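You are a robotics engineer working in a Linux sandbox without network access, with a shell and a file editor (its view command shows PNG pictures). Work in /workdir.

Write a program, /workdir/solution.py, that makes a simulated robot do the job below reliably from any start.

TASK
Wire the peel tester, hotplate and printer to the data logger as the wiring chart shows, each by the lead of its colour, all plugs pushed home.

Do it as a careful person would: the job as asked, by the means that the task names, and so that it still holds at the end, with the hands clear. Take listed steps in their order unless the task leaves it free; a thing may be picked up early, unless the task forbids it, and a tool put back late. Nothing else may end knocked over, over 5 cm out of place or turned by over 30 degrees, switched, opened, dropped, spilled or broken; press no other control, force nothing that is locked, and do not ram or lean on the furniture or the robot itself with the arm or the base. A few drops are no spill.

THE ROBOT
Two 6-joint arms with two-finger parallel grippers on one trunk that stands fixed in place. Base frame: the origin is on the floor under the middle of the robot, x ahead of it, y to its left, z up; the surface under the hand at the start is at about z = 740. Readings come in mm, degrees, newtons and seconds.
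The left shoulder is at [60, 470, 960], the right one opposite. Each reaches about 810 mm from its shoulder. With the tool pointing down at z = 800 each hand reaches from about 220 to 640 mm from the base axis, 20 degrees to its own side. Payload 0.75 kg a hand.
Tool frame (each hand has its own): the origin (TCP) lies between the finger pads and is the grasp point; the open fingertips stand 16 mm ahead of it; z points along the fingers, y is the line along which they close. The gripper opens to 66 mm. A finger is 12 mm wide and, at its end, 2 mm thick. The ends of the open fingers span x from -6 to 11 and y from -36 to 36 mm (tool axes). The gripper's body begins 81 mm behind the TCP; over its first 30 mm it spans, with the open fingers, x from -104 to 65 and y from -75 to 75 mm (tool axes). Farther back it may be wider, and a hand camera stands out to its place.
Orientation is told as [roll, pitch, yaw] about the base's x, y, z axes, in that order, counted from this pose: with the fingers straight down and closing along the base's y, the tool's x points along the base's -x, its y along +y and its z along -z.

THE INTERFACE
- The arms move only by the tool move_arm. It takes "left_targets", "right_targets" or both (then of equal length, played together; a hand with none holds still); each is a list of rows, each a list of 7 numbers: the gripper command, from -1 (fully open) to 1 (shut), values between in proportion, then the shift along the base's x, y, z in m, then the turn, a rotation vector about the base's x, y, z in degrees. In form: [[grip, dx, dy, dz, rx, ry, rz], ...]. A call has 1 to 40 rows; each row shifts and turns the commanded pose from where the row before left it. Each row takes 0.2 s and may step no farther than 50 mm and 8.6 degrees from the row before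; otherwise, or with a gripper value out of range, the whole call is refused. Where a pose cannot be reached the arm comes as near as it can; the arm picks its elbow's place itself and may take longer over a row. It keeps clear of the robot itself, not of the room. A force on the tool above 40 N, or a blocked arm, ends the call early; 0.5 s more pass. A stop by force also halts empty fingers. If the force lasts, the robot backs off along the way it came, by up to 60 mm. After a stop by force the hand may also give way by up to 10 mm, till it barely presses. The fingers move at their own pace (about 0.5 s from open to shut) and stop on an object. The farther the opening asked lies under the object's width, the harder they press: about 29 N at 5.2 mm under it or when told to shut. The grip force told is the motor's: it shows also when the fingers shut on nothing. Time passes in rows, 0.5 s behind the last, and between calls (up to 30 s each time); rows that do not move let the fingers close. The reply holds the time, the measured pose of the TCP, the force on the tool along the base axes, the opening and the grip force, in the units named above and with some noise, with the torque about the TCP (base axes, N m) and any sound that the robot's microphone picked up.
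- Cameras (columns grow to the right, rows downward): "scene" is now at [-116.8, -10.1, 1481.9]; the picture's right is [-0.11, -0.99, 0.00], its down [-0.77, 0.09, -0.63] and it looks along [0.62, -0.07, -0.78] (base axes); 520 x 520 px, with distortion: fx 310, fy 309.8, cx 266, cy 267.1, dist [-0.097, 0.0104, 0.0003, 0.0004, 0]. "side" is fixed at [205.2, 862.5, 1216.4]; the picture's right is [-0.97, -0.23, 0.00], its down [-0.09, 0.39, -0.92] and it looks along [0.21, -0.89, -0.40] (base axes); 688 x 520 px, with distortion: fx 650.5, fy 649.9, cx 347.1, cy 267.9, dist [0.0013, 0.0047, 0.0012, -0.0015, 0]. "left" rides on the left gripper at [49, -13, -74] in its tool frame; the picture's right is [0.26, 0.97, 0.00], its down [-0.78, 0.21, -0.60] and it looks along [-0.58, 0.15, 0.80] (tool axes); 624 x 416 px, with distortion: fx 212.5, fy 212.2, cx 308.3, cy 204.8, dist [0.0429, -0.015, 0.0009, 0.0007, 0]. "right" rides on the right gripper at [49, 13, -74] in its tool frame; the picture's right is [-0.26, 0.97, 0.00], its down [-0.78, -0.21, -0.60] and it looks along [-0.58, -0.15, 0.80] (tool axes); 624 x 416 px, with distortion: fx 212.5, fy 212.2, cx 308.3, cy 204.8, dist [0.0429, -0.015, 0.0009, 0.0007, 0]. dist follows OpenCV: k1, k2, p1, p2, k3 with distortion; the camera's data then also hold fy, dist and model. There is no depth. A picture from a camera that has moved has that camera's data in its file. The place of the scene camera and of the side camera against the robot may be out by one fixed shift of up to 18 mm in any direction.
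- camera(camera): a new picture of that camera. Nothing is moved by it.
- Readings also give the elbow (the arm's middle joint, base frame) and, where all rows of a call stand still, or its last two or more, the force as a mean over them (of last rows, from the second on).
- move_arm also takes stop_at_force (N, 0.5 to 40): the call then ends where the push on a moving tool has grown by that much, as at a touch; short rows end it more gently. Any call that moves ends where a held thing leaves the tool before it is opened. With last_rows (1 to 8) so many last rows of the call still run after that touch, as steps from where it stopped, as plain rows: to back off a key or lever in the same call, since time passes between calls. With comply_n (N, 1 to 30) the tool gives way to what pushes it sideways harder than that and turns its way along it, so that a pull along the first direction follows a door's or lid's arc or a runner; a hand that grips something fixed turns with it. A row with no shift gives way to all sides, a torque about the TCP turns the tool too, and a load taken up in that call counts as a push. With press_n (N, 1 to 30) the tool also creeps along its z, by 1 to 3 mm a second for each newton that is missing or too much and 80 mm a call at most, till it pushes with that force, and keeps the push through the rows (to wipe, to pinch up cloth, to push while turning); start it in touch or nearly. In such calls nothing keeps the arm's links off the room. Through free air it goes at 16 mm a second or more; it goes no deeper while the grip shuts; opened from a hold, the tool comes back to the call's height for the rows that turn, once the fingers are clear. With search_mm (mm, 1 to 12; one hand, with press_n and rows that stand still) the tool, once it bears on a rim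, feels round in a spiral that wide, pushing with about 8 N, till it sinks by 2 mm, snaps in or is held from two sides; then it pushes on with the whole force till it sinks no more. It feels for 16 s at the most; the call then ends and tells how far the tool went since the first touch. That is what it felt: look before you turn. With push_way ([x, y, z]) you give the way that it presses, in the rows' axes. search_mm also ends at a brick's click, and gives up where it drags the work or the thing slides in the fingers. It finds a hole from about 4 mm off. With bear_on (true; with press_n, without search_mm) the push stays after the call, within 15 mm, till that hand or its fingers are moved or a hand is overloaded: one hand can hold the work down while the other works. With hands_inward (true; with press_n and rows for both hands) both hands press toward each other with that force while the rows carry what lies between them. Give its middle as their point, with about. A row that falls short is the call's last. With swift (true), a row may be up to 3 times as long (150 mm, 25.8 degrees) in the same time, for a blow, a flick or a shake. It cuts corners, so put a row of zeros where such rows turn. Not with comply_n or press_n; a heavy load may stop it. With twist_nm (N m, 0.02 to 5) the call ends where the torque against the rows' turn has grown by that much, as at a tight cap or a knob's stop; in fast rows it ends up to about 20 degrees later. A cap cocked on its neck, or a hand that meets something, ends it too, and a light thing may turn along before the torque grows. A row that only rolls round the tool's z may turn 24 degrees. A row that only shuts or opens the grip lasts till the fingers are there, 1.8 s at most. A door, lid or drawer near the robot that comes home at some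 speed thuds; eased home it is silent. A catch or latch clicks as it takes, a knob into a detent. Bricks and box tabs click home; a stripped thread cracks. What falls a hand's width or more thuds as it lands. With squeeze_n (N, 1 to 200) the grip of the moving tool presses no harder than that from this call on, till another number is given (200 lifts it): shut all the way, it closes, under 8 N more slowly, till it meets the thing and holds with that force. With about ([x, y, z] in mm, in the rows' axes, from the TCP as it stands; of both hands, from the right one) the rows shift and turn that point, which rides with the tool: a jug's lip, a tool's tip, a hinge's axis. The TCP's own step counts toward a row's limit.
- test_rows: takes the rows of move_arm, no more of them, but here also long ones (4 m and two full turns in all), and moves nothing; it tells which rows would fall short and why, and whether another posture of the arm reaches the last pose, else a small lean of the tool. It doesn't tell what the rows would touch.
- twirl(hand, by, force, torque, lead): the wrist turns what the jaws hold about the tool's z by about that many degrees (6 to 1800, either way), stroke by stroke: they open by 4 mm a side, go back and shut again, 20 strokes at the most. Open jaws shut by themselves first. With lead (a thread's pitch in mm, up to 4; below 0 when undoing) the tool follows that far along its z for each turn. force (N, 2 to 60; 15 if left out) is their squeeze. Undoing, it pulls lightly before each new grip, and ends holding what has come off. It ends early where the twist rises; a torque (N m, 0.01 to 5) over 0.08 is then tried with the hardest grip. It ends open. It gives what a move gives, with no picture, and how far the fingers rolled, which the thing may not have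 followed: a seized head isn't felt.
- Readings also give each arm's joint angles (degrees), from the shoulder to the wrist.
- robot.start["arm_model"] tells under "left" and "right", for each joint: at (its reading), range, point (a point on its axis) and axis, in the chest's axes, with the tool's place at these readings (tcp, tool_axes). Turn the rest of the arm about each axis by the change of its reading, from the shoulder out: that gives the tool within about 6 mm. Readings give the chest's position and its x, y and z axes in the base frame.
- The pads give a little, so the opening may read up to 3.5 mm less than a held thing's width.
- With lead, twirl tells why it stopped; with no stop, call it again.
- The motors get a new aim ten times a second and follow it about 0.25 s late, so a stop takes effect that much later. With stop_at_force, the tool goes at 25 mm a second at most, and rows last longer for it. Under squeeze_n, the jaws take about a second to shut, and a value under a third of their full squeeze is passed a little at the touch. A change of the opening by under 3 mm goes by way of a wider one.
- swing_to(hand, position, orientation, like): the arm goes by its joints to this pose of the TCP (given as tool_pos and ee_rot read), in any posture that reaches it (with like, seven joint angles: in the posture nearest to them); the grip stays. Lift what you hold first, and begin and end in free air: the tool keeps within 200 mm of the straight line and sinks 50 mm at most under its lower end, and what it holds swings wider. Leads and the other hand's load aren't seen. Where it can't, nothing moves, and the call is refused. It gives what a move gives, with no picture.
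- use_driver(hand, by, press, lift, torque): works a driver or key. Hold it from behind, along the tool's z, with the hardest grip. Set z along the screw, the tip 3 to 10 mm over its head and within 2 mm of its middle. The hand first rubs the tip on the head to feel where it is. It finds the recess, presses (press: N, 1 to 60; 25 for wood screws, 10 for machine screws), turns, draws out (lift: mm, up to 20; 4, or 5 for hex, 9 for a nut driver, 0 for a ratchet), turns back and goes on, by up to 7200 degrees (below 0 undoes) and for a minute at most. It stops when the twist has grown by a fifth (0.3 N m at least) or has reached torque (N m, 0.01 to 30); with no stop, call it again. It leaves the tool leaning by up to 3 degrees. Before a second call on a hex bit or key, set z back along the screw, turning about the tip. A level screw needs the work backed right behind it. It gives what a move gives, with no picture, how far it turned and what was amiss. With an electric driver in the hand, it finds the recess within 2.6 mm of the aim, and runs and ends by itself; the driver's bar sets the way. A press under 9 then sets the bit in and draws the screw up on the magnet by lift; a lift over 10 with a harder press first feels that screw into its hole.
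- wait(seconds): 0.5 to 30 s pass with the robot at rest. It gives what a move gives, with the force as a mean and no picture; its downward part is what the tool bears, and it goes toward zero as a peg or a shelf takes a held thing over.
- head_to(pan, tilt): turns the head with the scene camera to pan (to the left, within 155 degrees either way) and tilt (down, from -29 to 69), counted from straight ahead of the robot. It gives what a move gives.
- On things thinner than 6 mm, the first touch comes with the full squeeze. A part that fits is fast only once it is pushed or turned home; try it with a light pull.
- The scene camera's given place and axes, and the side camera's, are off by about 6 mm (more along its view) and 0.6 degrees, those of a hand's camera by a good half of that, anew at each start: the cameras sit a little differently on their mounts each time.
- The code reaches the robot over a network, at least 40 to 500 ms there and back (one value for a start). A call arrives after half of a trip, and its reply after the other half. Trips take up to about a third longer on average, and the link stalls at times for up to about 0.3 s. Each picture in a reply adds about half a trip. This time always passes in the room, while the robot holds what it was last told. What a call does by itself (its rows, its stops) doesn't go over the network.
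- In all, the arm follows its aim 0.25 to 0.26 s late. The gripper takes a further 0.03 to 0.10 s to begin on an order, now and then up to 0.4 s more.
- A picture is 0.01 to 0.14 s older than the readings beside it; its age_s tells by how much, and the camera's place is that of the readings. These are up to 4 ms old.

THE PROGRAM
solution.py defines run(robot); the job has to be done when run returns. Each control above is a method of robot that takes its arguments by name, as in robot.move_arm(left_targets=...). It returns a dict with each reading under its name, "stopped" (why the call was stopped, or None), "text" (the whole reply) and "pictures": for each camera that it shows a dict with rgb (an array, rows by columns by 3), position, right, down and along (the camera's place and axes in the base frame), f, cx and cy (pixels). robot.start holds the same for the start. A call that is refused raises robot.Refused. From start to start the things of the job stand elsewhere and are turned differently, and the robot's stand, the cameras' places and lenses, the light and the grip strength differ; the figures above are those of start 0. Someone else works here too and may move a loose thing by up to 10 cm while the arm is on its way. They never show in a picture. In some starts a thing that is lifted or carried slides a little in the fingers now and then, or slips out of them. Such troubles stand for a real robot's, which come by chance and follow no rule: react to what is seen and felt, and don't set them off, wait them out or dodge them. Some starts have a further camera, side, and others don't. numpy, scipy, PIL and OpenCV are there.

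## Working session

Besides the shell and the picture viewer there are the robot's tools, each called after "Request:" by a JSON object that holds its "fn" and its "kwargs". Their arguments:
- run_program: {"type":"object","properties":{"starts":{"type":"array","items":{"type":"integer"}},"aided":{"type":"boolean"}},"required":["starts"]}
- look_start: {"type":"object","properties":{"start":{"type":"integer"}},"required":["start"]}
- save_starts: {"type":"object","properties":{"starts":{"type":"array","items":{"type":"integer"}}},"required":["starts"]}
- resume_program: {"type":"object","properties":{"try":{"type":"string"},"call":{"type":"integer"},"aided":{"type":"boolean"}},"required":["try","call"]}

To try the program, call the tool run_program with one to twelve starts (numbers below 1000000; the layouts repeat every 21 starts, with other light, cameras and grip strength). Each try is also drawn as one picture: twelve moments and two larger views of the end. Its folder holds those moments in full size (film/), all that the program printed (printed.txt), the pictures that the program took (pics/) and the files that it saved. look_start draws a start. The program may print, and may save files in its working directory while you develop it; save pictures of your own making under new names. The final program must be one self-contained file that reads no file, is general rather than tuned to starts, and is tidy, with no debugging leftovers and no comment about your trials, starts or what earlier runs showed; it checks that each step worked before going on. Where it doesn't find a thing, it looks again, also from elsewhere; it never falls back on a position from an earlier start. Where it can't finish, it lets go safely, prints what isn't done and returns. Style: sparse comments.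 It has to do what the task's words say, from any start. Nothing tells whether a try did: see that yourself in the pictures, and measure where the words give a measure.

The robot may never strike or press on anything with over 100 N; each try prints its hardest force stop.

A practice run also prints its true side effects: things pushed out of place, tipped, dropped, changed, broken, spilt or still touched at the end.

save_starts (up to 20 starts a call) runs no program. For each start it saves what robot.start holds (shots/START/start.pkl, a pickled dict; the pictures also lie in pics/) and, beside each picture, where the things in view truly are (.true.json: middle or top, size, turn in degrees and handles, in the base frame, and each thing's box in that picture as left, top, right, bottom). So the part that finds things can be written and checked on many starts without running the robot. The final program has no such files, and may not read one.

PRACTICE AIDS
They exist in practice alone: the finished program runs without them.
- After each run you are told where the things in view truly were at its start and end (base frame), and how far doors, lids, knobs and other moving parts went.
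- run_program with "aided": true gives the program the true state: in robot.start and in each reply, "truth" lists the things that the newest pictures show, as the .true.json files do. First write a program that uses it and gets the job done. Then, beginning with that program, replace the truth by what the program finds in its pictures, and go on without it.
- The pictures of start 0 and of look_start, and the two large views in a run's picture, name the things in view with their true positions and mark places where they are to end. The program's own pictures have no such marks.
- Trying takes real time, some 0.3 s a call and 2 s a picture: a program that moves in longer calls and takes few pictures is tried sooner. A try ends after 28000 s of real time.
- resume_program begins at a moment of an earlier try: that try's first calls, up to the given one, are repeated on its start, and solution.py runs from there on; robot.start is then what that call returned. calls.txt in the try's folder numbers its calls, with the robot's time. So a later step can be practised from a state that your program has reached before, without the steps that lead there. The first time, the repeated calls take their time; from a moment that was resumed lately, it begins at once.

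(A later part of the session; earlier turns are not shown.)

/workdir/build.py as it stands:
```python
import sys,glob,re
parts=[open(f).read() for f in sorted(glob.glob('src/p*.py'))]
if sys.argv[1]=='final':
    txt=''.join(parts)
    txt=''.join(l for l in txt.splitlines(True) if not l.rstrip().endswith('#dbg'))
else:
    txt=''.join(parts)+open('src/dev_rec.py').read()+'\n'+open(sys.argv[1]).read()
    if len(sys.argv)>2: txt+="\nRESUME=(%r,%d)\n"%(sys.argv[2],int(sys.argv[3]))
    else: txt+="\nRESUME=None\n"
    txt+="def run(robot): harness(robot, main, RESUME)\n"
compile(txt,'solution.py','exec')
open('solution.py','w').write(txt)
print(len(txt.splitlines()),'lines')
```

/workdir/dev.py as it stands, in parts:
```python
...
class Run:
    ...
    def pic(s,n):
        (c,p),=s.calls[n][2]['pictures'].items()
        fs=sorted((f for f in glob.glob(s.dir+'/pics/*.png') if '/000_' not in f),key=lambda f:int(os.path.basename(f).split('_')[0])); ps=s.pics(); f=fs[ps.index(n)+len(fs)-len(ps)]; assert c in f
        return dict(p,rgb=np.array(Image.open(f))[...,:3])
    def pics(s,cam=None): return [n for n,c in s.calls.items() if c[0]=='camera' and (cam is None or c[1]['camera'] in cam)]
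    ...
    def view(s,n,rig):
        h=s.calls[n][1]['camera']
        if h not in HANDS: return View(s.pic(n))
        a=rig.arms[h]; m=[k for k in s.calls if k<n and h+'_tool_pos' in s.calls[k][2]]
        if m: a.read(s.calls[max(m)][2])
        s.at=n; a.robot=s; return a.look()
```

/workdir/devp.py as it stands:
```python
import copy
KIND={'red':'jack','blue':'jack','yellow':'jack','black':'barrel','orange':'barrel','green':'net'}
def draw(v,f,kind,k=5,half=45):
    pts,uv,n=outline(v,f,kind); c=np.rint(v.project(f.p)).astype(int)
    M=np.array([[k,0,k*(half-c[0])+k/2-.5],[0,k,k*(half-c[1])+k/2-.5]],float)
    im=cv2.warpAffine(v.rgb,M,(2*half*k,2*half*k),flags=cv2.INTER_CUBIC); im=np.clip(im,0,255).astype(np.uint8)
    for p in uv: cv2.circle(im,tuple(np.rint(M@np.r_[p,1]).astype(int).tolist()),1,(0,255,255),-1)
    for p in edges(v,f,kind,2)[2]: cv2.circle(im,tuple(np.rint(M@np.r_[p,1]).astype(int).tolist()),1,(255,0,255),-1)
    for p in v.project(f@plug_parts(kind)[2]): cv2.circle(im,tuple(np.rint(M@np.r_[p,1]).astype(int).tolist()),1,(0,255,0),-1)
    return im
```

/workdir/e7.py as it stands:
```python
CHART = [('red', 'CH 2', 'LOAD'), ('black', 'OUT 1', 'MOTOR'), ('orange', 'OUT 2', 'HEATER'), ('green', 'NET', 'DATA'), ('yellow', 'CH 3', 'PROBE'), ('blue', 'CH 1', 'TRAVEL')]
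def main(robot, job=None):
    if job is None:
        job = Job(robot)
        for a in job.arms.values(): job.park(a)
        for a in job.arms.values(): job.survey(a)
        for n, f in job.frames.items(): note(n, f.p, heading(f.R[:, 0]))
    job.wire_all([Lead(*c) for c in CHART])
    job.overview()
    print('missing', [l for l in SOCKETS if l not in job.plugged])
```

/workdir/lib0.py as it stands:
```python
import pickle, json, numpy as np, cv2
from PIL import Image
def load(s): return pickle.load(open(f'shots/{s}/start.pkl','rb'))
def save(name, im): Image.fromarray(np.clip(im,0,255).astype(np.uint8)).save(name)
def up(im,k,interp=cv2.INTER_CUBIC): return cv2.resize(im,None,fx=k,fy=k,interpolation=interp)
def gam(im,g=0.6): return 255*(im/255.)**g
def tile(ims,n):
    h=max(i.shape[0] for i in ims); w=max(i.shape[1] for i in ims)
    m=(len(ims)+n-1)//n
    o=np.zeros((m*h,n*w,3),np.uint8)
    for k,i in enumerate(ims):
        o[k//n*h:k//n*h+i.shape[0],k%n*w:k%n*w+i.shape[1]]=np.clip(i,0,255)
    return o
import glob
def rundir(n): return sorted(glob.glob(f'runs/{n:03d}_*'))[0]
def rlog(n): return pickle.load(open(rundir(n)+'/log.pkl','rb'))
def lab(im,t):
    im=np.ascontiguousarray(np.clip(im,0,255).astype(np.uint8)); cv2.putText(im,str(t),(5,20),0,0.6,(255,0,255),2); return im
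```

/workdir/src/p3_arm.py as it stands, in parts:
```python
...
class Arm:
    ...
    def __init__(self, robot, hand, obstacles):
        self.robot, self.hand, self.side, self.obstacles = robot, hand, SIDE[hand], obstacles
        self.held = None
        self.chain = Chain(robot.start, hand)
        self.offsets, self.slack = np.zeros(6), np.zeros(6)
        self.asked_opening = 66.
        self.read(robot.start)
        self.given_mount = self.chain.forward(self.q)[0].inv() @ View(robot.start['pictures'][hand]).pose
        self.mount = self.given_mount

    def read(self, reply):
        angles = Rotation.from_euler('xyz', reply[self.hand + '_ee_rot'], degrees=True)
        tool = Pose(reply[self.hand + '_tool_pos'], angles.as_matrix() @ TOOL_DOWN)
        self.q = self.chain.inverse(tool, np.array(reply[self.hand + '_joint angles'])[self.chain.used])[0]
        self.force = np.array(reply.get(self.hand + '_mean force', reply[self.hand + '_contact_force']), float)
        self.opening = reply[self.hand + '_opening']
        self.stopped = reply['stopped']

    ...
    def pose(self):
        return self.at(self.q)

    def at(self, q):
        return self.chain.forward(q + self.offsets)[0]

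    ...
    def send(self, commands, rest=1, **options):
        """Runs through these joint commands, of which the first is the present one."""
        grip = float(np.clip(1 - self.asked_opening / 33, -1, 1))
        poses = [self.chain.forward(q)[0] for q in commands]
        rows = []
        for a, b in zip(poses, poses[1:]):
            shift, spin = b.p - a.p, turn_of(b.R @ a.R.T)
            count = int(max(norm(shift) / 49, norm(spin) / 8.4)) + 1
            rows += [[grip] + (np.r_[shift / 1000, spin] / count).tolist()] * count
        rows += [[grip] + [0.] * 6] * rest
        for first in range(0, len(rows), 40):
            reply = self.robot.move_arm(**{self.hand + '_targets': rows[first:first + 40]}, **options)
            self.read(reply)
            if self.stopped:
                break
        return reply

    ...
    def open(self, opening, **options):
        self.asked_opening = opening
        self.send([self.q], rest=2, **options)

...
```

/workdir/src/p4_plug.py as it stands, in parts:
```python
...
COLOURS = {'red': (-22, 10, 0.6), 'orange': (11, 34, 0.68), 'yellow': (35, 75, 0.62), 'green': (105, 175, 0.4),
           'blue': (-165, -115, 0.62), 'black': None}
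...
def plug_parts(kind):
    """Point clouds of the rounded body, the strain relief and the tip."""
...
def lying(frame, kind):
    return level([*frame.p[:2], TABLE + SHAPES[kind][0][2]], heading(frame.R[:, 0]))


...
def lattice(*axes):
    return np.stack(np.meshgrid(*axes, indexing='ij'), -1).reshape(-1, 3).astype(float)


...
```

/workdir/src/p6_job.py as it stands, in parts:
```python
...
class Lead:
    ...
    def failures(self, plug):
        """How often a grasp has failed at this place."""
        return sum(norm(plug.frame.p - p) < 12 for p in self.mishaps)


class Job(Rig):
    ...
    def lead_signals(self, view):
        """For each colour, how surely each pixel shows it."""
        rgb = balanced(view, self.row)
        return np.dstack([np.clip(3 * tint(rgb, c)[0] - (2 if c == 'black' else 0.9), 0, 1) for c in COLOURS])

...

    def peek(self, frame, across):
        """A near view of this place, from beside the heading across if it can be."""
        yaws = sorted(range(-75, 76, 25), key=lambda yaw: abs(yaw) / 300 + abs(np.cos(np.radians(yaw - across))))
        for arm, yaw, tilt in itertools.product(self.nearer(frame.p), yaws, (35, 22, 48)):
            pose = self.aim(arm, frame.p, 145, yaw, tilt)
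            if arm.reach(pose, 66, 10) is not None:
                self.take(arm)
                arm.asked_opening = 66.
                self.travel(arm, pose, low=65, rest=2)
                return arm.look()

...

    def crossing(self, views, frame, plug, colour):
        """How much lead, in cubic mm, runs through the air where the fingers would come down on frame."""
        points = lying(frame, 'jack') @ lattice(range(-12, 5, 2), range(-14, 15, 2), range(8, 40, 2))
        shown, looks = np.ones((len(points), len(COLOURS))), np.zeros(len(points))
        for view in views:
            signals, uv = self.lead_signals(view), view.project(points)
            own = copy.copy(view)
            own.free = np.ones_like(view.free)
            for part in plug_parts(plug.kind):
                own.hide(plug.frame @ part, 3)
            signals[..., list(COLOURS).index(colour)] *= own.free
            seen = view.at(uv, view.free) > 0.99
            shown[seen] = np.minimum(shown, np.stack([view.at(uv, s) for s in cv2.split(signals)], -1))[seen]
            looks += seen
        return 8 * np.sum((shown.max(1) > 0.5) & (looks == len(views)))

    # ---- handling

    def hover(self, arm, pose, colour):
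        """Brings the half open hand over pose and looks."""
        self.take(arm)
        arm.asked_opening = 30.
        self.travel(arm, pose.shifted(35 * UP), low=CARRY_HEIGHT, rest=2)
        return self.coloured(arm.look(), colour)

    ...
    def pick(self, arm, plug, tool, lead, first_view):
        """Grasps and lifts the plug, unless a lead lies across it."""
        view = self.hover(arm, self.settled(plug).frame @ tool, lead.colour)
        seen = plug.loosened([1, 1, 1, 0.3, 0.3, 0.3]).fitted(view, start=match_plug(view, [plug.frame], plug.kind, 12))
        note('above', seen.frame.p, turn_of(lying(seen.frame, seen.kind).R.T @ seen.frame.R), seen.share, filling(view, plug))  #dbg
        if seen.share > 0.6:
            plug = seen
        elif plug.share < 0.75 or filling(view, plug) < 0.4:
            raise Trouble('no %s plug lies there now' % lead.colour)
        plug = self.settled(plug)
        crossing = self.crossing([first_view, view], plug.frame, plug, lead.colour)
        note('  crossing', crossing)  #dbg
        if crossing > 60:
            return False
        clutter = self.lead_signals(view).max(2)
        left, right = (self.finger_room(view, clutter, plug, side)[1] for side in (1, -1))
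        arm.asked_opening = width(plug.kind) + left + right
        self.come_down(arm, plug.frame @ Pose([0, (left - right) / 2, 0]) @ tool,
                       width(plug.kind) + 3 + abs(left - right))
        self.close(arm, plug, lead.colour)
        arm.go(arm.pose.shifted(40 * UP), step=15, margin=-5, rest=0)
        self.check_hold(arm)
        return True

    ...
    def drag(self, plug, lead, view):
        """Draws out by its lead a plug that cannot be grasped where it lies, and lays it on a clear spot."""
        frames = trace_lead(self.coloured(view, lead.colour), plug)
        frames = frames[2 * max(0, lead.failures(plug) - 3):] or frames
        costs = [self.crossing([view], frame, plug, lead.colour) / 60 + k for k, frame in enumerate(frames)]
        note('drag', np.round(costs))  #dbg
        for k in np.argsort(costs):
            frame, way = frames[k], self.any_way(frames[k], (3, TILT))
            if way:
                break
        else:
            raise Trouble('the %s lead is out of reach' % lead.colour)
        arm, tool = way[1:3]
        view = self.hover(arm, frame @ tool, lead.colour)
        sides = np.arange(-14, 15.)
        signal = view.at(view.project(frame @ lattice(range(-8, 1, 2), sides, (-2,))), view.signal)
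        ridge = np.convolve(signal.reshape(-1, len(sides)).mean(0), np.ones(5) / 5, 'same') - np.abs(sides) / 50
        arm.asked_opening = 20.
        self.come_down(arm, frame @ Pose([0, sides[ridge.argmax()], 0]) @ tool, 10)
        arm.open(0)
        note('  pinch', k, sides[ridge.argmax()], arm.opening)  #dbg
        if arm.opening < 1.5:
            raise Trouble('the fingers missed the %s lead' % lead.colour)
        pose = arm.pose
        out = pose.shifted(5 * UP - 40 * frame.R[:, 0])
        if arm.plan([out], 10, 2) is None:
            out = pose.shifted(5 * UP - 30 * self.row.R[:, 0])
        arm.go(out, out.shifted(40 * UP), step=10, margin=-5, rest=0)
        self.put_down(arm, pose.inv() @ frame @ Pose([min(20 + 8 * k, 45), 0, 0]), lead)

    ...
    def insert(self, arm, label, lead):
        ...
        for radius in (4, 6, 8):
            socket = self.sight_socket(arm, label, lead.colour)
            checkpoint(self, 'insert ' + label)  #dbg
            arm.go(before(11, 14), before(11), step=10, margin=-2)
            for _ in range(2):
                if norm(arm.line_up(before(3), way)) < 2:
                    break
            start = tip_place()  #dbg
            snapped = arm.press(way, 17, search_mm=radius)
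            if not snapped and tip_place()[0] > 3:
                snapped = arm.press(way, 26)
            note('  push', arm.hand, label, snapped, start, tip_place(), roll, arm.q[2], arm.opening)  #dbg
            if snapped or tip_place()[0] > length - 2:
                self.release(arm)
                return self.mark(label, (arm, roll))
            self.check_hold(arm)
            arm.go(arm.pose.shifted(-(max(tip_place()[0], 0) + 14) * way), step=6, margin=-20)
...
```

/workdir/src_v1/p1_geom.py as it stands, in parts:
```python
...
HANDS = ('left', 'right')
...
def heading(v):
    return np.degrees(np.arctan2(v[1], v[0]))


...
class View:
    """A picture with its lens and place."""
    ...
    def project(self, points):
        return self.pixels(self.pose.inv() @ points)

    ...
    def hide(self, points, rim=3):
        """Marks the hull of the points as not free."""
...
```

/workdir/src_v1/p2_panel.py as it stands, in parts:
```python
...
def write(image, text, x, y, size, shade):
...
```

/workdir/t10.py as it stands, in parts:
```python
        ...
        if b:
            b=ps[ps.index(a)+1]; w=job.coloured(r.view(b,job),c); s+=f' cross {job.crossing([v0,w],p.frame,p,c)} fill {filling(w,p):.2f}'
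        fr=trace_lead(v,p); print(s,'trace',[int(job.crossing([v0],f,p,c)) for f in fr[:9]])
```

```bash
cd /workdir && cat > ed.py <<'E'
def sub(f,a,b,n=1):
    f='src/'+[x for x in __import__('os').listdir('src') if x.startswith(f)][0]
    s=open(f).read(); assert s.count(a)>=1,(f,a); open(f,'w').write(s.replace(a,b) if n==0 else s.replace(a,b,n))
def between(f,a,b,new):
    f='src/'+[x for x in __import__('os').listdir('src') if x.startswith(f)][0]
    s=open(f).read(); i=s.index(a); j=s.index(b,i+1) if b else len(s); open(f,'w').write(s[:i]+new+s[j:])
E
python3 - <<'E'
from ed import *
between('p6','    def crossing(','    # ---- handling','''    def crossing(self, views, frames, plug, colour):
        """For each frame, how much lead, in cubic mm, may run through the air where the fingers would come down."""
        column = lattice(range(-12, 5, 2), range(-14, 15, 2), range(8, 40, 2))
        points = np.array([lying(frame, 'jack') @ column for frame in frames])
        shown = np.ones(points.shape[:2] + (len(COLOURS),))
        for view in views:
            own = copy.copy(view)
            own.free = np.ones_like(view.free)
            for part in plug_parts(plug.kind):
                own.hide(plug.frame @ part, 3)
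            for frame in frames[1:]:
                own.hide(frame @ lattice((-12, 8), (-4, 4), (-6, 0)), 3)
            signals, uv = self.lead_signals(view) * view.free[..., None], view.project(points)
            signals[..., list(COLOURS).index(colour)] *= own.free
            shown = np.minimum(shown, np.stack([view.at(uv, signal) for signal in cv2.split(signals)], -1))
        return 8 * np.sum(shown.max(2) > 0.5, 1)

''')
sub('p6',"self.crossing([first_view, view], plug.frame, plug, lead.colour)","self.crossing([first_view, view], [plug.frame], plug, lead.colour)[0]")
sub('p6',"if crossing > 60:","if crossing > 120:")
sub('p6',"""        frames = frames[2 * max(0, lead.failures(plug) - 3):] or frames
        costs = [self.crossing([view], frame, plug, lead.colour) / 60 + k for k, frame in enumerate(frames)]
""","""        costs = self.crossing([view], frames, plug, lead.colour) / 100
        costs += np.abs(np.arange(len(frames)) - 2 * max(0, lead.failures(plug) - 2))
""")
E
sed -i 's/job.crossing(\[v0,w\],p.frame,p,c)/job.crossing([v0,w],[p.frame],p,c)/; s/\[int(job.crossing(\[v0\],f,p,c)) for f in fr\[:9\]\]/job.crossing([v0],fr,p,c)[:10]); ims.append(lab(tr(v,fr),a)/' t10.py
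sed -i '2a ims=[]\ndef tr(v,fr):\n    im=v.rgb.copy().astype(np.uint8)\n    for f in fr: cv2.circle(im,tuple(np.rint(v.project(f@[0,0,-3])).astype(int).tolist()),2,(0,255,255),-1)\n    return cv2.resize(im[:260,62:562],(400,208),interpolation=cv2.INTER_AREA)' t10.py; echo "save('v/a.png',tile(ims,3))" >> t10.py; python3 t10.py | sed 's/.* t [0-9. ]*//'
```

```text
cross [0] fill 1.00 trace [ 656 1008 1024 1240 2752 4840 5512 4808 3264 1728]
cross [408] fill 1.00 trace [1848 1976 1720  984  696  664  664  608  496  344]
cross [864] fill 0.70 trace [7040 7264 4456 2168 1560 1680]
cross [0] fill 1.00 trace [ 672  864 1336 1504 1648 1552 1696 1544 1664 1608]
trace [  32  936 2032 1448  464  416  312  936 2504 3480]
cross [0] fill 1.00 trace [ 280   24  512 1488 2128 2296 2712 3000 3088 3376]
cross [0] fill 0.00 trace [2048 2344 2424 2032 1672 1608]
cross [536] fill 0.55 trace [5536 5336 4960 4680 4216 4016 4056 4136 4336 4464]
cross [208] fill 0.44 trace [4624 5704 6600 7096 7064 6984 7088 7120 7168 7264]
trace [   0    0   64  464 1368 1848 1264  784  648  488]
trace [512 136   8  80  72  40  16]
cross [0] fill 1.00 trace [3856 4064 3840 3896 4568 4400 4456 4368 4096 3584]
cross [104] fill 1.00 trace [ 960 1928 2408 1544  784  464]
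cross [0] fill 0.03 trace [ 72 184 168  64   8   0   0   0   0]
cross [0] fill 1.00 trace [ 904  904  952  920  976 1136  992 1120 1368 1776]
```

View /workdir/v/a.png

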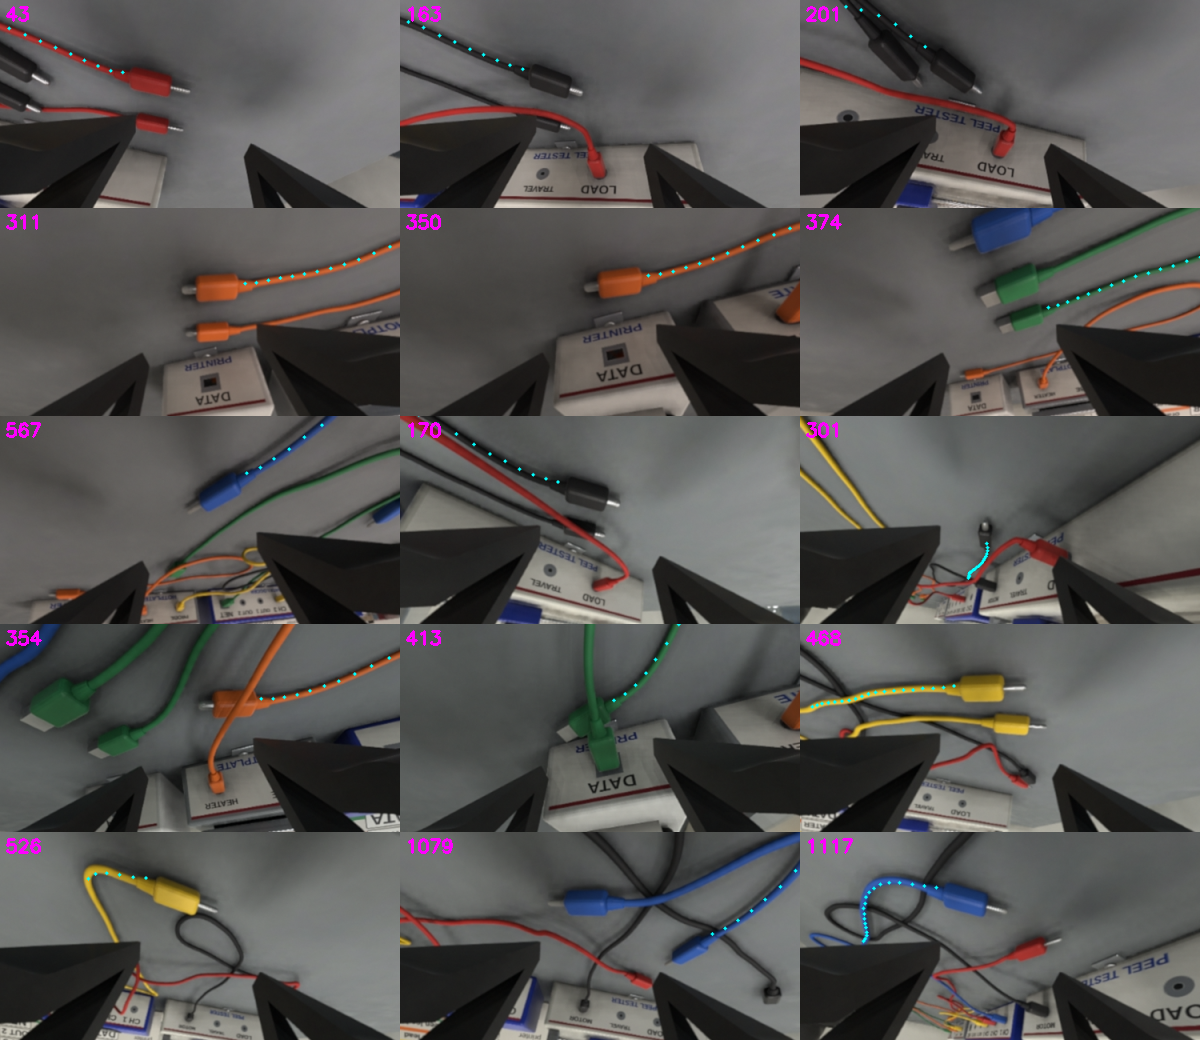

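```bash
cd /workdir && python3 - <<'E'
from ed import *
sub('p6',"def peek(self, frame, across):","def peek(self, frame, across, tilts=(32, 20, 45)):")
sub('p6',"yaws, (35, 22, 48)):","yaws, tilts):")
sub('p6',"""        costs = self.crossing([view], frames, plug, lead.colour) / 100
""","""        second = self.peek(frames[:5][-1], heading(view.pose.R[:, 2]), (5, 20))
        costs = self.crossing([view, second] if second else [view], frames, plug, lead.colour) / 50
""")
E
python3 build.py e7.py
```

```text
1512 lines
```

Request:
{"fn": "run_program", "kwargs": {"starts": [3,4,5,6]}}

```text
start 3: the program ran to its end; ended at 1772 s after 784 calls; force stops 4, the hardest at 42 N; side effects: none; picture: runs/016_start3/film.png
truly, at the start (base frame, mm): red lead middle [458.0, 63.0, 742.0]; red plug middle [416.0, 209.0, 746.0], turned 9.0 degrees; red plug middle [455.0, 215.0, 746.0], turned 9.0 degrees; blue lead middle [315.0, -63.0, 743.0]; blue plug middle [286.0, -212.0, 746.0], turned 170.0 degrees; blue plug middle [326.0, -214.0, 746.0], turned -180.0 degrees; black lead middle [470.0, 176.0, 743.0]; black plug middle [434.0, 324.0, 746.0], turned -6.0 degrees; black plug middle [474.0, 319.0, 746.0], turned -6.0 degrees; yellow lead middle [294.0, 168.0, 744.0]; yellow plug middle [258.0, 315.0, 746.0], turned 6.0 degrees; yellow plug middle [297.0, 319.0, 746.0], turned 3.0 degrees; orange lead middle [399.0, -67.0, 742.0]; orange plug middle [422.0, -214.0, 746.0], turned -169.0 degrees; orange plug middle [460.0, -205.0, 746.0], turned -159.0 degrees; green lead middle [278.0, -221.0, 743.0]
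truly, at the end (base frame, mm): red lead middle [414.0, 195.0, 753.0]; red plug middle [523.0, 63.0, 775.0], turned -90.0 degrees; red plug middle [523.0, 330.0, 776.0], turned -90.0 degrees; blue lead middle [468.0, 96.0, 772.0]; blue plug middle [523.0, 270.0, 776.0], turned -89.0 degrees; blue plug middle [523.0, 105.0, 776.0], turned -89.0 degrees; black lead middle [417.0, 85.0, 751.0]; black plug middle [517.0, -21.0, 774.0], turned -94.0 degrees; black plug middle [521.0, 210.0, 776.0], turned -89.0 degrees; yellow lead middle [401.0, -94.0, 764.0]; yellow plug middle [523.0, -198.0, 776.0], turned -91.0 degrees; yellow plug middle [523.0, 21.0, 776.0], turned -90.0 degrees; orange lead middle [403.0, -110.0, 751.0]; orange plug middle [521.0, -262.0, 776.0], turned -90.0 degrees; orange plug middle [520.0, -62.0, 775.0], turned -91.0 degrees; green lead middle [444.0, -158.0, 758.0]
missing ['OUT 1', 'DATA']

start 4: the program ran to its end; ended at 1116 s after 551 calls; force stops 1, the hardest at 43 N; side effects: none; picture: runs/016_start4/film.png
truly, at the start (base frame, mm): red lead middle [366.0, 129.0, 742.0]; red plug middle [368.0, 281.0, 746.0], turned -8.0 degrees; red plug middle [408.0, 275.0, 746.0], turned -8.0 degrees; blue lead middle [262.0, -73.0, 742.0]; blue plug middle [294.0, -222.0, 746.0], turned -160.0 degrees; blue plug middle [332.0, -208.0, 746.0], turned -160.0 degrees; black lead middle [458.0, 259.0, 742.0]; black plug middle [435.0, 407.0, 746.0], turned 1.0 degrees; black plug middle [475.0, 408.0, 746.0], turned 1.0 degrees; yellow lead middle [267.0, 294.0, 742.0]; yellow plug middle [311.0, 439.0, 746.0], turned -24.0 degrees; yellow plug middle [347.0, 422.0, 746.0], turned -24.0 degrees; orange lead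 middle [415.0, -126.0, 743.0]; orange plug middle [463.0, -269.0, 746.0], turned -157.0 degrees; orange plug middle [492.0, -250.0, 746.0], turned -159.0 degrees; green lead middle [393.0, -125.0, 744.0]
truly, at the end (base frame, mm): red lead middle [390.0, 249.0, 754.0]; red plug middle [523.0, 380.0, 776.0], turned -90.0 degrees; red plug middle [523.0, 113.0, 776.0], turned -90.0 degrees; blue lead middle [392.0, 240.0, 761.0]; blue plug middle [523.0, 155.0, 776.0], turned -90.0 degrees; blue plug middle [523.0, 320.0, 776.0], turned -90.0 degrees; black lead middle [392.0, 157.0, 753.0]; black plug middle [521.0, 260.0, 775.0], turned -90.0 degrees; black plug middle [519.0, 28.0, 775.0], turned -89.0 degrees; yellow lead middle [402.0, -40.0, 759.0]; yellow plug middle [523.0, -148.0, 776.0], turned -91.0 degrees; yellow plug middle [523.0, 71.0, 776.0], turned -89.0 degrees; orange lead middle [388.0, -130.0, 753.0]; orange plug middle [521.0, -212.0, 776.0], turned -90.0 degrees; orange plug middle [521.0, -13.0, 776.0], turned -88.0 degrees; green lead middle [426.0, -169.0, 761.0]
missing []

start 5: the program ran to its end; ended at 94 s after 44 calls; force stops 0; side effects: none; picture: runs/016_start5/film.png
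truly, at the start (base frame, mm): red lead middle [332.0, 239.0, 742.0]; red plug middle [325.0, 390.0, 746.0], turned -5.0 degrees; red plug middle [365.0, 386.0, 746.0], turned -5.0 degrees; blue lead middle [297.0, -247.0, 742.0]; blue plug middle [363.0, -383.0, 746.0], turned -147.0 degrees; blue plug middle [396.0, -361.0, 746.0], turned -147.0 degrees; black lead middle [410.0, 173.0, 743.0]; black plug middle [408.0, 336.0, 746.0], turned -11.0 degrees; black plug middle [446.0, 297.0, 746.0], turned 12.0 degrees; yellow lead middle [244.0, 279.0, 742.0]; yellow plug middle [235.0, 431.0, 746.0], turned -4.0 degrees; yellow plug middle [275.0, 428.0, 746.0], turned -4.0 degrees; orange lead middle [401.0, -8.0, 743.0]; orange plug middle [376.0, -155.0, 746.0], turned 179.0 degrees; orange plug middle [416.0, -156.0, 746.0], turned 179.0 degrees; green lead middle [352.0, -137.0, 742.0]
truly, at the end (base frame, mm): red lead middle [332.0, 239.0, 742.0]; red plug middle [325.0, 390.0, 746.0], turned -5.0 degrees; red plug middle [365.0, 386.0, 746.0], turned -5.0 degrees; blue lead middle [297.0, -247.0, 742.0]; blue plug middle [363.0, -383.0, 746.0], turned -147.0 degrees; blue plug middle [396.0, -361.0, 746.0], turned -147.0 degrees; black lead middle [410.0, 173.0, 743.0]; black plug middle [408.0, 336.0, 746.0], turned -11.0 degrees; black plug middle [446.0, 297.0, 746.0], turned 12.0 degrees; yellow lead middle [244.0, 279.0, 742.0]; yellow plug middle [235.0, 431.0, 746.0], turned -4.0 degrees; yellow plug middle [275.0, 428.0, 746.0], turned -4.0 degrees; orange lead middle [401.0, -8.0, 743.0]; orange plug middle [376.0, -155.0, 746.0], turned 179.0 degrees; orange plug middle [416.0, -156.0, 746.0], turned 179.0 degrees; green lead middle [352.0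, -137.0, 742.0]
Traceback (most recent call last):
  File "solution.py", line 1494, in harness
    else: main(r)
          ~~~~^^^
  File "solution.py", line 1505, in main
    for a in job.arms.values(): job.survey(a)
                                ~~~~~~~~~~^^^
  File "solution.py", line 944, in survey
    view = self.visit(arm, pose)
  File "solution.py", line 919, in visit
    self.travel(arm, pose, step, rest=2)
    ~~~~~~~~~~~^^^^^^^^^^^^^^^^^^^^^^^^^
  File "solution.py", line 870, in travel
    raise Trouble('the %s arm did not get there' % arm.hand)
<run_path>.Trouble: the right arm did not get there

start 6: the program ran to its end; ended at 1584 s after 737 calls; force stops 2, the hardest at 42 N; side effects: none; picture: runs/016_start6/film.png
truly, at the start (base frame, mm): red lead middle [253.0, 80.0, 743.0]; red plug middle [258.0, 232.0, 746.0], turned -10.0 degrees; red plug middle [298.0, 225.0, 746.0], turned -10.0 degrees; blue lead middle [270.0, -115.0, 742.0]; blue plug middle [258.0, -267.0, 746.0], turned -177.0 degrees; blue plug middle [298.0, -265.0, 746.0], turned -177.0 degrees; black lead middle [417.0, 72.0, 745.0]; black plug middle [426.0, 219.0, 747.0], turned -14.0 degrees; black plug middle [469.0, 213.0, 746.0], turned -12.0 degrees; yellow lead middle [379.0, 180.0, 743.0]; yellow plug middle [312.0, 306.0, 746.0], turned 7.0 degrees; yellow plug middle [345.0, 335.0, 746.0], turned 23.0 degrees; orange lead middle [466.0, -77.0, 742.0]; orange plug middle [430.0, -219.0, 746.0], turned 166.0 degrees; orange plug middle [469.0, -228.0, 746.0], turned 166.0 degrees; green lead middle [380.0, -139.0, 743.0]
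truly, at the end (base frame, mm): red lead middle [389.0, 194.0, 760.0]; red plug middle [523.0, 330.0, 776.0], turned -90.0 degrees; red plug middle [523.0, 63.0, 776.0], turned -90.0 degrees; blue lead middle [398.0, 200.0, 759.0]; blue plug middle [523.0, 105.0, 776.0], turned -90.0 degrees; blue plug middle [523.0, 270.0, 776.0], turned -122.0 degrees; black lead middle [429.0, -3.0, 749.0]; black plug middle [357.0, 102.0, 746.0], turned 9.0 degrees; black plug middle [372.0, 110.0, 746.0], turned 1.0 degrees; yellow lead middle [457.0, -74.0, 765.0]; yellow plug middle [523.0, -198.0, 776.0], turned -113.0 degrees; yellow plug middle [517.0, 20.0, 776.0], turned -88.0 degrees; orange lead middle [388.0, -172.0, 753.0]; orange plug middle [521.0, -262.0, 776.0], turned -89.0 degrees; orange plug middle [520.0, -62.0, 775.0], turned -90.0 degrees; green lead middle [390.0, -241.0, 754.0]
missing ['MOTOR', 'OUT 1']
```

```bash
cd /workdir; for s in 3 4 5 6; do echo == $s; ./lg 016_start$s | grep "TROUBLE\|missing\|wall\|Error\|push.*False\|drag\|put down" | cut -c1-150; done
```

```text
== 3
[206] TROUBLE the right arm was stopped: stopped in row 6 (right hand): the force on the tool passed its limit at 42 N (the 
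[231] drag [ 2. 9. 14. 13. 12. 6. 6. 7. 8. 9. 10. 11. 12. 13. 14. 15. 16. 17. 18.]
[238] put down [377.01 43.37 746. ] 0.05
[239] TROUBLE the right arm was stopped: stopped in row 14 (right hand): the held thing left the tool; the commanded pose is
[272] drag [ 0. 1. 3. 3. 4. 5. 6. 7. 8. 9. 10. 11. 12. 13. 14. 15.]
[279] put down [377.14 43.3 746. ] 0.03
[284] TROUBLE the right arm did not get there
[340] put down [342.06 43.25 746. ] 0.04
[452] missing ['DATA']
[462] TROUBLE the fingers are 11.5 mm apart, not on a plug
[486] push right DATA False [-2.82 -0.66 0.25] [ 7.18 1.07 -10.17] 0 95.57 11.70
[494] push right DATA False [-2.51 -0.17 -0.02] [ 11.04 -1.81 -13.97] 0 87.31 11.70
[527] TROUBLE OUT 1 the left arm cannot go there
[568] missing ['DATA']
[576] drag [ 0. 1. 2. 3. 4. 5. 6. 7. 8. 9. 10. 11. 12. 13. 14. 15. 16. 17. 18.]
[582] put down [ 342.61 -356.73 746. ] 0.06
[603] push right DATA False [-3.13 1.5 0.11] [ 2.16 -3.74 -2.3 ] 0 103.45 11.70
[611] push right DATA False [-3.39 0.17 0.41] [ 13.14 1.63 -17.54] 0 97.19 11.80
[685] missing ['DATA']
[704] push right DATA False [-1.61 -0.12 0.59] [ 14.33 -0.5 -16.52] 0 96.62 11.80
[782] missing ['OUT 1', 'DATA']
[784] wall 1904.06 in calls 1757.16
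== 4
[178] push left CH 2 False [-3.17 -0.88 -1.07] [ 0.11 -7.42 -6.52] -7 72.36 10.90
[185] push left CH 2 False [-2.8 -0.67 -0.41] [18.69 -2.9 15.77] -7 52.37 10.90
[237] put down [331.21 -72.09 746. ] -0.30
[274] drag [ 2. 2. 2. 3. 4. 5. 6. 10. 11. 10. 10. 11. 12. 13. 14. 15. 16. 17. 18.]
[280] put down [331.83 47.91 746. ] -0.30
[296] put down [401.83 47.55 746. ] -0.30
[330] TROUBLE something is in the way of the fingers
[380] TROUBLE OUT 2 the right arm cannot go there
[426] missing ['CH 2']
[438] drag [1.]
[444] put down [332.09 87.94 746. ] -0.30
[467] push left CH 2 False [-2.72 -1.85 0.58] [-0.63 -5.13 -8.34] -7 72.39 10.80
[502] TROUBLE OUT 2 the right arm cannot go there
[549] missing []
[551] wall 1068.59 in calls 941.21
== 5
[44] wall 92.68 in calls 63.29
== 6
[93] push right NET False [-3.14 1.64 0.4 ] [ 1.84 7.72 -4.09] 0 60.56 14.80
[100] push right NET False [-2.32 -0.4 0.87] [12.44 1.58 -9.05] 0 50.50 15.00
[138] push left CH 3 False [-2.39 0.38 -0.1 ] [ 12.72 -7.97 -12.52] -35 60.33 10.90
[151] put down [338.54 -39.08 746. ] -0.08
[188] put down [408.67 40.86 746. ] -0.07
[225] drag [ 8. 12. 10. 3. 4. 5. 6. 7. 8. 9. 10. 11. 12. 13. 14. 15. 16. 17. 18.]
[230] TROUBLE the fingers missed the blue lead
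[251] put down [408.46 41.01 746. ] -0.06
[282] drag [ 6. 2. 2. 3. 4. 5. 6. 7. 8. 9. 10. 11. 12. 13. 14. 15. 16. 17. 18.]
[288] put down [408.5 81.01 746. ] -0.06
[314] TROUBLE the left arm was stopped: stopped in row 20 (left hand): the arm was blocked (arm near the robot's body); the 
[341] TROUBLE the right arm did not get there
[347] TROUBLE the right arm did not get there
[350] TROUBLE the right arm did not get there
[353] TROUBLE the right arm did not get there
[356] TROUBLE the right arm did not get there
[359] TROUBLE the right arm did not get there
[362] TROUBLE the right arm did not get there
[365] TROUBLE the right arm did not get there
[368] TROUBLE the right arm did not get there
[369] TROUBLE DATA the right arm did not get there
[402] TROUBLE CH 3 the left arm cannot go there
[436] missing ['MOTOR', 'OUT 1']
[439] TROUBLE the right arm did not get there
[445] TROUBLE the right arm did not get there
[448] TROUBLE the right arm did not get there
[451] TROUBLE the right arm did not get there
[454] TROUBLE the right arm did not get there
[457] TROUBLE the right arm did not get there
[460] TROUBLE the right arm did not get there
[463] TROUBLE the right arm did not get there
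[466] TROUBLE the right arm did not get there
[467] TROUBLE DATA the right arm did not get there
[500] TROUBLE CH 3 the left arm cannot go there
[534] missing ['MOTOR', 'OUT 1']
[537] TROUBLE the right arm did not get there
[543] TROUBLE the right arm did not get there
[546] TROUBLE the right arm did not get there
[549] TROUBLE the right arm did not get there
[552] TROUBLE the right arm did not get there
[555] TROUBLE the right arm did not get there
[558] TROUBLE the right arm did not get there
[561] TROUBLE the right arm did not get there
[564] TROUBLE the right arm did not get there
[565] TROUBLE DATA the right arm did not get there
[598] TROUBLE CH 3 the left arm cannot go there
[632] missing ['MOTOR', 'OUT 1']
[635] TROUBLE the right arm did not get there
[641] TROUBLE the right arm did not get there
[644] TROUBLE the right arm did not get there
[647] TROUBLE the right arm did not get there
[650] TROUBLE the right arm did not get there
[653] TROUBLE the right arm did not get there
[658] TROUBLE the right arm did not get there
[661] TROUBLE the right arm did not get there
[664] TROUBLE the right arm did not get there
[701] TROUBLE CH 3 the left arm cannot go there
[735] missing ['MOTOR', 'OUT 1']
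[737] wall 1303.13 in calls 1161.29
```

```bash
cd /workdir && for s in 3 4 6; do echo == $s; ./lg 016_start$s | grep -A0 "push" | awk '{$2="";print}' | cut -c1-110; done; python3 - <<'E'
exec(open('dev.py').read())
for run,ns in (('016_start4',(178,184,185,467)),('016_start6',(93,99,100,137,138))):
    r=Run(run)
    for n in ns:
        c=r.calls[n]; h=[h for h in HANDS if h+'_targets' in c[1]][0]; e=c[2]; p=r.calls[n-1][2]
        print(run,n,c[1].get('press_n'),c[1].get('search_mm'),'%.0fs'%(e['clock']-p['clock']),p[h+'_ee_rot'],e[h+'_ee_rot'],np.subtract(e[h+'_tool_pos'],p[h+'_tool_pos']),str(e['stopped'])[17:-45], e['text'].split('\n')[-1][:150])
E
```

```text
== 3
[58]  left MOTOR True [-3.19 -0.78 -0.66] [10.9 -1.18 -0.7 ] 0 80.93 12.10
-- 
[78]  left OUT 1 True [-2.58 -0.14 -0.42] [11.22 -1.09 -0.86] -35 51.72 11.80
-- 
[97]  right OUT 2 True [-3.73 0.84 -0.95] [ 9.23 1.29 -0.63] 28 70.02 11.80
-- 
[117]  right HEATER True [-2.62 -0.39 0.21] [ 8.83 -0.06 -1. ] 0 88.73 12.10
-- 
[136]  left CH 2 True [-5.23 1.2 -3.7 ] [14.03 -0.72 -2.66] -21 65.62 10.70
-- 
[155]  left LOAD True [-2.94 -1.34 -0.93] [15.05 0.74 -2.41] 0 96.47 10.70
-- 
[176]  right NET True [-3.14 -1.64 -2.25] [11.81 1.59 -1.97] 0 50.50 14.80
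-- 
[195]  right DATA True [-2.24 0.09 0.49] [9.63 1.41 0.71] 0 100.38 15.00
-- 
[260]  left CH 1 True [-2.53 -0.83 -0.42] [14.4 -0.23 -2.55] 0 71.81 11.00
-- 
[306]  left TRAVEL True [-2.79 -1.31 0.25] [15.29 0.97 -4.73] 0 88.85 10.90
-- 
[326]  left CH 3 True [-2.11 1.75 -1.34] [13.09 -0.07 -2.53] -28 55.99 11.00
-- 
[363]  right PROBE True [-3.58 -0.36 -0.79] [13.44 0.16 -0.31] 0 79.03 10.60
-- 
[486]  right DATA False [-2.82 -0.66 0.25] [ 7.18 1.07 -10.17] 0 95.57 11.70
-- 
[494]  right DATA False [-2.51 -0.17 -0.02] [ 11.04 -1.81 -13.97] 0 87.31 11.70
-- 
[603]  right DATA False [-3.13 1.5 0.11] [ 2.16 -3.74 -2.3 ] 0 103.45 11.70
-- 
[611]  right DATA False [-3.39 0.17 0.41] [ 13.14 1.63 -17.54] 0 97.19 11.80
-- 
[704]  right DATA False [-1.61 -0.12 0.59] [ 14.33 -0.5 -16.52] 0 96.62 11.80
== 4
[58]  left OUT 1 True [-2.65 1. -2.39] [ 9.09 -1.21 -2.5 ] -28 66.48 11.90
-- 
[80]  left MOTOR True [-1.53 -0.23 0.28] [ 9.79 -0.16 -1.33] 0 91.48 11.70
-- 
[100]  right OUT 2 True [-2.8 1.29 -0.62] [10.53 1.51 -2.28] 35 68.07 12.00
-- 
[120]  right HEATER True [-4.81 -1.19 -0.9 ] [10.55 0.24 -1.07] 0 83.40 12.00
-- 
[139]  right DATA True [-1.42 0.45 -0.1 ] [11.83 0.8 -0.88] 0 98.61 14.60
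-- 
[158]  right NET True [-3.25 -0.05 -0.62] [11.27 1.06 -0.07] 0 53.77 14.80
-- 
[178]  left CH 2 False [-3.17 -0.88 -1.07] [ 0.11 -7.42 -6.52] -7 72.36 10.90
-- 
[185]  left CH 2 False [-2.8 -0.67 -0.41] [18.69 -2.9 15.77] -7 52.37 10.90
-- 
[204]  left LOAD True [-1.47 0.41 1.08] [13.16 0.42 -1.37] 0 102.54 11.00
-- 
[223]  left CH 3 True [-2.66 -0.35 -0.58] [13.57 -0.8 -2.24] -21 71.22 10.80
-- 
[258]  right PROBE True [-3.11 -0.52 -0.19] [13.54 1.04 -0.86] 0 71.51 11.20
-- 
[319]  left CH 1 True [-2.94 -0.82 0.56] [12.22 0.07 -0.49] 0 73.32 11.00
-- 
[352]  left TRAVEL True [-2.66 -0.15 0.21] [12.63 -0.11 -0.93] 0 98.52 10.90
-- 
[467]  left CH 2 False [-2.72 -1.85 0.58] [-0.63 -5.13 -8.34] -7 72.39 10.80
-- 
[474]  left CH 2 True [-2.85 1.09 0.44] [12.66 -0.69 -1.69] -7 68.26 10.80
== 6
[56]  right OUT 2 True [-2.97 -0.65 0.11] [10.26 1.03 -1.26] 21 65.87 11.90
-- 
[74]  right HEATER True [-3.27 0.25 -0.78] [10.45 0.26 -1.38] 0 88.45 11.80
-- 
[93]  right NET False [-3.14 1.64 0.4 ] [ 1.84 7.72 -4.09] 0 60.56 14.80
-- 
[100]  right NET False [-2.32 -0.4 0.87] [12.44 1.58 -9.05] 0 50.50 15.00
-- 
[118]  right DATA True [-1.67 0.77 0.07] [12.49 -0.03 -1.14] 0 99.93 14.80
-- 
[138]  left CH 3 False [-2.39 0.38 -0.1 ] [ 12.72 -7.97 -12.52] -35 60.33 10.90
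-- 
[173]  right PROBE True [-3.89 1.14 -0.39] [14.85 0.22 0.33] 0 77.42 10.90
-- 
[209]  left CH 1 True [-3.1 -0.46 -1.22] [13.71 -0.52 -2.64] -7 64.76 11.00
-- 
[272]  left TRAVEL True [-2.66 -1.95 0.02] [13.24 0.15 -0.37] 0 89.41 10.70
-- 
[309]  left CH 2 True [-2.56 0.02 -0.2 ] [13.45 -0.79 -1.98] -21 67.27 10.50
-- 
[336]  left LOAD True [-2.79 -0.79 0.26] [13.58 0.24 -1.41] 0 97.76 10.90
016_start4 178 17 4 17s [-8.5, -15.0, 3.1] [-8.0, -13.1, -0.6] [ 4.1 -4.6 -4.4]  head pan, tilt: [5.2, 53.9]
016_start4 184 17 6 18s [-8.1, -15.1, 3.1] [-6.6, -7.8, 1.8] [24.2  0.9 18.6]  (left hand): it sank and bears again, or is held from two side stopped in row 10 (left hand): it sank and bears again, or is held from two sides; the commanded pose is now the measured one
016_start4 185 26 None 2s [-6.6, -7.8, 1.8] [-5.1, -4.8, 2.4] [ 0.8 -3.7  2.6] (left hand): the force on the tool passed its limit at 43 N (the readings are from after the stop stopped in row 6 (left hand): the force on the tool passed its limit at 43 N (the readings are from after the stop); the commanded pose is now the mea
016_start4 467 17 4 13s [-9.4, -14.9, 3.3] [-8.1, -12.1, -1.0] [ 3.2 -1.3 -7.4]  stops so far: 1, the hardest at 43 N
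016_start6 93 17 4 18s [-2.2, -15.9, 3.0] [-2.4, -13.1, 6.5] [ 5.2  3.4 -3.6]  head pan, tilt: [-0.5, 54.5]
016_start6 99 17 6 4s [-2.3, -16.3, 2.6] [-3.4, -14.1, 2.5] [13.1  1.2 -5.1]  (right hand): it sank and bears again, or is held from two side stopped in row 10 (right hand): it sank and bears again, or is held from two sides; the commanded pose is now the measured one
016_start6 100 26 None 2s [-3.4, -14.1, 2.5] [-5.0, -11.2, 1.1] [ 2.9  0.5 -2. ] (right hand): the force on the tool passed its limit at 40 N (the readings are from after the stop stopped in row 6 (right hand): the force on the tool passed its limit at 40 N (the readings are from after the stop); the commanded pose is now the me
016_start6 137 17 4 4s [-35.0, -13.1, 5.3] [-33.9, -11.0, 3.7] [11.8 -2.3 -2.9]  (left hand): it sank and bears again, or is held from two side stopped in row 10 (left hand): it sank and bears again, or is held from two sides; the commanded pose is now the measured one
016_start6 138 26 None 2s [-33.9, -11.0, 3.7] [-32.4, -7.2, 2.9] [ 5.2 -4.8 -6. ] (left hand): the force on the tool passed its limit at 42 N (the readings are from after the stop stopped in row 7 (left hand): the force on the tool passed its limit at 42 N (the readings are from after the stop); the commanded pose is now the mea
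```

```bash
cd /workdir && cat >> dev.py <<'E'
def moves(run,a,b):
    r=Run(run)
    for k in range(a,b+1):
        c=r.calls[k]
        if c[0]!='move_arm': print(k,c[0],c[1]); continue
        h=[h for h in HANDS if h+'_targets' in c[1]][0]; rows=np.array(c[1][h+'_targets']); e=c[2]
        print(k,h[0],len(rows),'g%.2f'%rows[0,0],(rows.sum(0)[1:4]*1000).round(),'->',np.round(e[h+'_tool_pos']),np.round(e[h+'_ee_rot']),'F',np.round(e[h+'_contact_force']),'q',np.round(e[h+'_joint angles'])[[0,1,3,4,5,6]],e[h+'_opening'],e.get('heard') or '',str(e['stopped'] or '')[10:90])
def show(run,ns,cols=3,size=(480,320)):
    r=Run(run); ims=[]
    for n in ns:
        im=r.pic(n)['rgb']
        if r.calls[n][1]['camera']=='scene':
            v=View(r.pic(n)); c=np.rint(v.project(np.array([420.,0,750]))).astype(int); im=im[max(0,c[1]-110):c[1]+110,max(0,c[0]-165):c[0]+165]
        ims.append(lab(cv2.resize(im,size,interpolation=cv2.INTER_CUBIC if im.shape[1]<size[0] else cv2.INTER_AREA),n))
    save('v/a.png',tile(ims,cols))
def span(run,a,b,**k): show(run,[n for n in Run(run).pics() if a<=n<=b],**k)
E
python3 - <<'E'
exec(open('dev.py').read())
moves('016_start3',196,207); print(); moves('016_start5',42,44); print(); moves('016_start6',312,315); moves('016_start6',338,341); moves('016_start3',280,284)
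span('016_start3',198,215)
E
./lg 016_start3 | sed -n '/^\[19[6-9]\]/,/^\[215\]/p' | head -12; ./lg 016_start3 | grep "way.*NET"; ./lg 016_start6 | grep "order"
```

```text
196 r 2 g0.24 [0. 0. 0.] -> [ 516. -374.  786.] [ -2. -11.  -2.] F [-2. -0. -0.] q [ 14.  32. 100.  -7.  38.  21.] 24.5  
197 r 4 g0.24 [-2.  2. 58.] -> [ 512. -374.  834.] [ -2. -11.  -2.] F [-0. -1. -3.] q [ 14.  26. 100.  -7.  44.  20.] 24.5  
198 r 8 g0.24 [-205. -125.  120.] -> [ 316. -496.  967.] [-3.  2. -4.] F [ 3. -0.  0.] q [ -4. -15. 124.  -3.  72.   1.] 24.5  
199 camera {'camera': 'scene'}
200 r 10 g-1.00 [   0.  260. -159.] -> [ 312. -237.  810.] [  0. -17.  49.] F [0. 0. 2.] q [ 41.  10. 134.   9.  19. -16.] 66.0  
201 camera {'camera': 'right'}
202 r 27 g0.09 [ 23.  24. -15.] -> [ 336. -213.  795.] [  1. -20. -93.] F [-1. -0.  2.] q [ 50.  31. 101. -15.  64. 151.] 29.9  
203 camera {'camera': 'right'}
204 r 3 g0.41 [  2.  -1. -23.] -> [ 337. -214.  772.] [  1. -19. -93.] F [-0.  1.  2.] q [ 49.  34. 103. -14.  59. 152.] 18.9  
205 r 6 g0.41 [ 4.  6. -8.] -> [ 339. -212.  771.] [  2. -18. -93.] F [-9. -8. 23.] q [ 49.  34. 102. -15.  59. 151.] 20.1  
206 r 6 g0.41 [ -2.  -1. -10.] -> [ 341. -210.  771.] [  2. -18. -93.] F [1. 0. 5.] q [ 49.  34. 102. -15.  58. 151.] 23.4   row 6 (right hand): the force on the tool passed its limit at 42 N (the reading
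207 l 2 g0.04 [0. 0. 0.] -> [313. 482. 971.] [-4.  1.  0.] F [-1. -0.  0.] q [ -6. -16. 124.   4.  74.  -8.] 31.5  

42 r 9 g-1.00 [12. 98. 27.] -> [ 410. -227.  873.] [ -4. -40. -28.] F [-3. -4.  1.] q [ 52.  22. 108. -49.  59. 112.] 65.9  
43 camera {'camera': 'right'}
44 r 15 g-1.00 [  10. -111.    2.] -> [ 418. -311.  855.] [  2. -36.  19.] F [ 3.  1. -1.] q [ 24.   6. 136. -15.   2.  18.] 65.9  

312 l 13 g0.33 [-204.  416.  120.] -> [320. 486. 976.] [-1. -0. -3.] F [ 4.  1. -0.] q [ -4. -16. 124.   1.  72.  -7.] 21.9  
313 camera {'camera': 'scene'}
314 l 21 g-1.00 [ -88. -215. -167.] -> [266. 290. 826.] [  8. -34. -26.] F [-0.  1. -2.] q [ 59.  -1. 156. -91.  25. 120.] 66.1   row 20 (left hand): the arm was blocked (arm near the robot's body); the comman
315 l 2 g-1.00 [0. 0. 0.] -> [266. 290. 826.] [  8. -34. -26.] F [-1.  1. -1.] q [ 59.  -1. 156. -91.  25. 120.] 66.1  
338 l 4 g0.33 [-3. -3. 58.] -> [515. 329. 834.] [  2. -12.  -4.] F [ 0. -0. -3.] q [19. 27. 97. -7. 45. 20.] 21.9  
339 l 8 g0.33 [-204.  166.  119.] -> [318. 490. 970.] [ 1. -1. -2.] F [3. 1. 1.] q [ -4. -17. 125.  -1.  71.  -6.] 21.9  
340 camera {'camera': 'scene'}
341 r 18 g-1.00 [-131.  476. -136.] -> [207. -40. 826.] [ -4. -36.   4.] F [-0. -5.  3.] q [ 86.  32.  99. -45.  58. 111.] 65.8  
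280 r 11 g1.00 [12. 90. -8.] -> [369.  25. 805.] [-5. -4. -5.] F [  0. -10.   0.] q [60. 64. 33. -5. 86. 65.] 6.5  
281 r 6 g1.00 [-14.  12. -44.] -> [370.  31. 764.] [-3. -5. -4.] F [ 6. -7.  3.] q [60. 66. 36. -6. 78. 66.] 6.5  
282 r 2 g0.33 [0. 0. 0.] -> [373.  28. 760.] [-4. -5. -4.] F [-1. -3. -0.] q [60. 66. 37. -6. 78. 66.] 22.5  
283 r 4 g0.33 [ 2.  7. 70.] -> [346.  47. 810.] [-3. -6. -6.] F [ 4.  6. -3.] q [63. 64. 32. -7. 85. 70.] 22.4  
284 r 24 g0.33 [ -30. -545.  140.] -> [ 296. -482.  974.] [-0.  3. -2.] F [-2.  0. -2.] q [ -3. -18. 126.  -0.  76.  -0.] 22.4  
[197] checkpoint blue ['CH 1', 'TRAVEL']
[201] plugs [ 312. -211. 747.] [([ 333.6, -209.7, 745.7], [ 7., -3., -89.], 0.86)), ([232.6, -53.7, 746.3], [ 1., -1., -90.], 0.37)), ([ 309.6, -193.8, 745.7], [ -1., -1., 124.], 0.27)), ([ 311.7, -215.9, 746.1], [ 0., -1., -157.]
[201] way right None [ 333.56 -209.74 745.71] [ 0. -15. 0.]
[203] above [ 333.68 -209.71 746.02] [-1.93 -1.05 -0.02] 0.98 1.00
[203] crossing 8
[206] TROUBLE the right arm was stopped: stopped in row 6 (right hand): the force on the tool passed its limit at 42 N (the 
[210] checkpoint blue ['CH 1', 'TRAVEL']
[215] plugs [ 314. -213. 747.] [([ 331.3, -207.1, 746.3], [ -3., 3., -95.], 0.66)), ([ 326.9, -191.5, 747. ], [ -1., 1., 112.], 0.29))]
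[161] way right NET [ 366.51 -341.1 747.09] [ 0. -15. 0.]
[41] order [('orange', [(0.98, [ 415., -207.]), (0.95, [ 453., -215.]), (0.57, [439., 43.])], ('green', [(1.06, [ 381., -275.]), (1.03, [ 343., -277.]), (0.61, [ 393., -283.])], ('yellow', [(1.12, [296., 309.]), (1.06, [328., 337.
```

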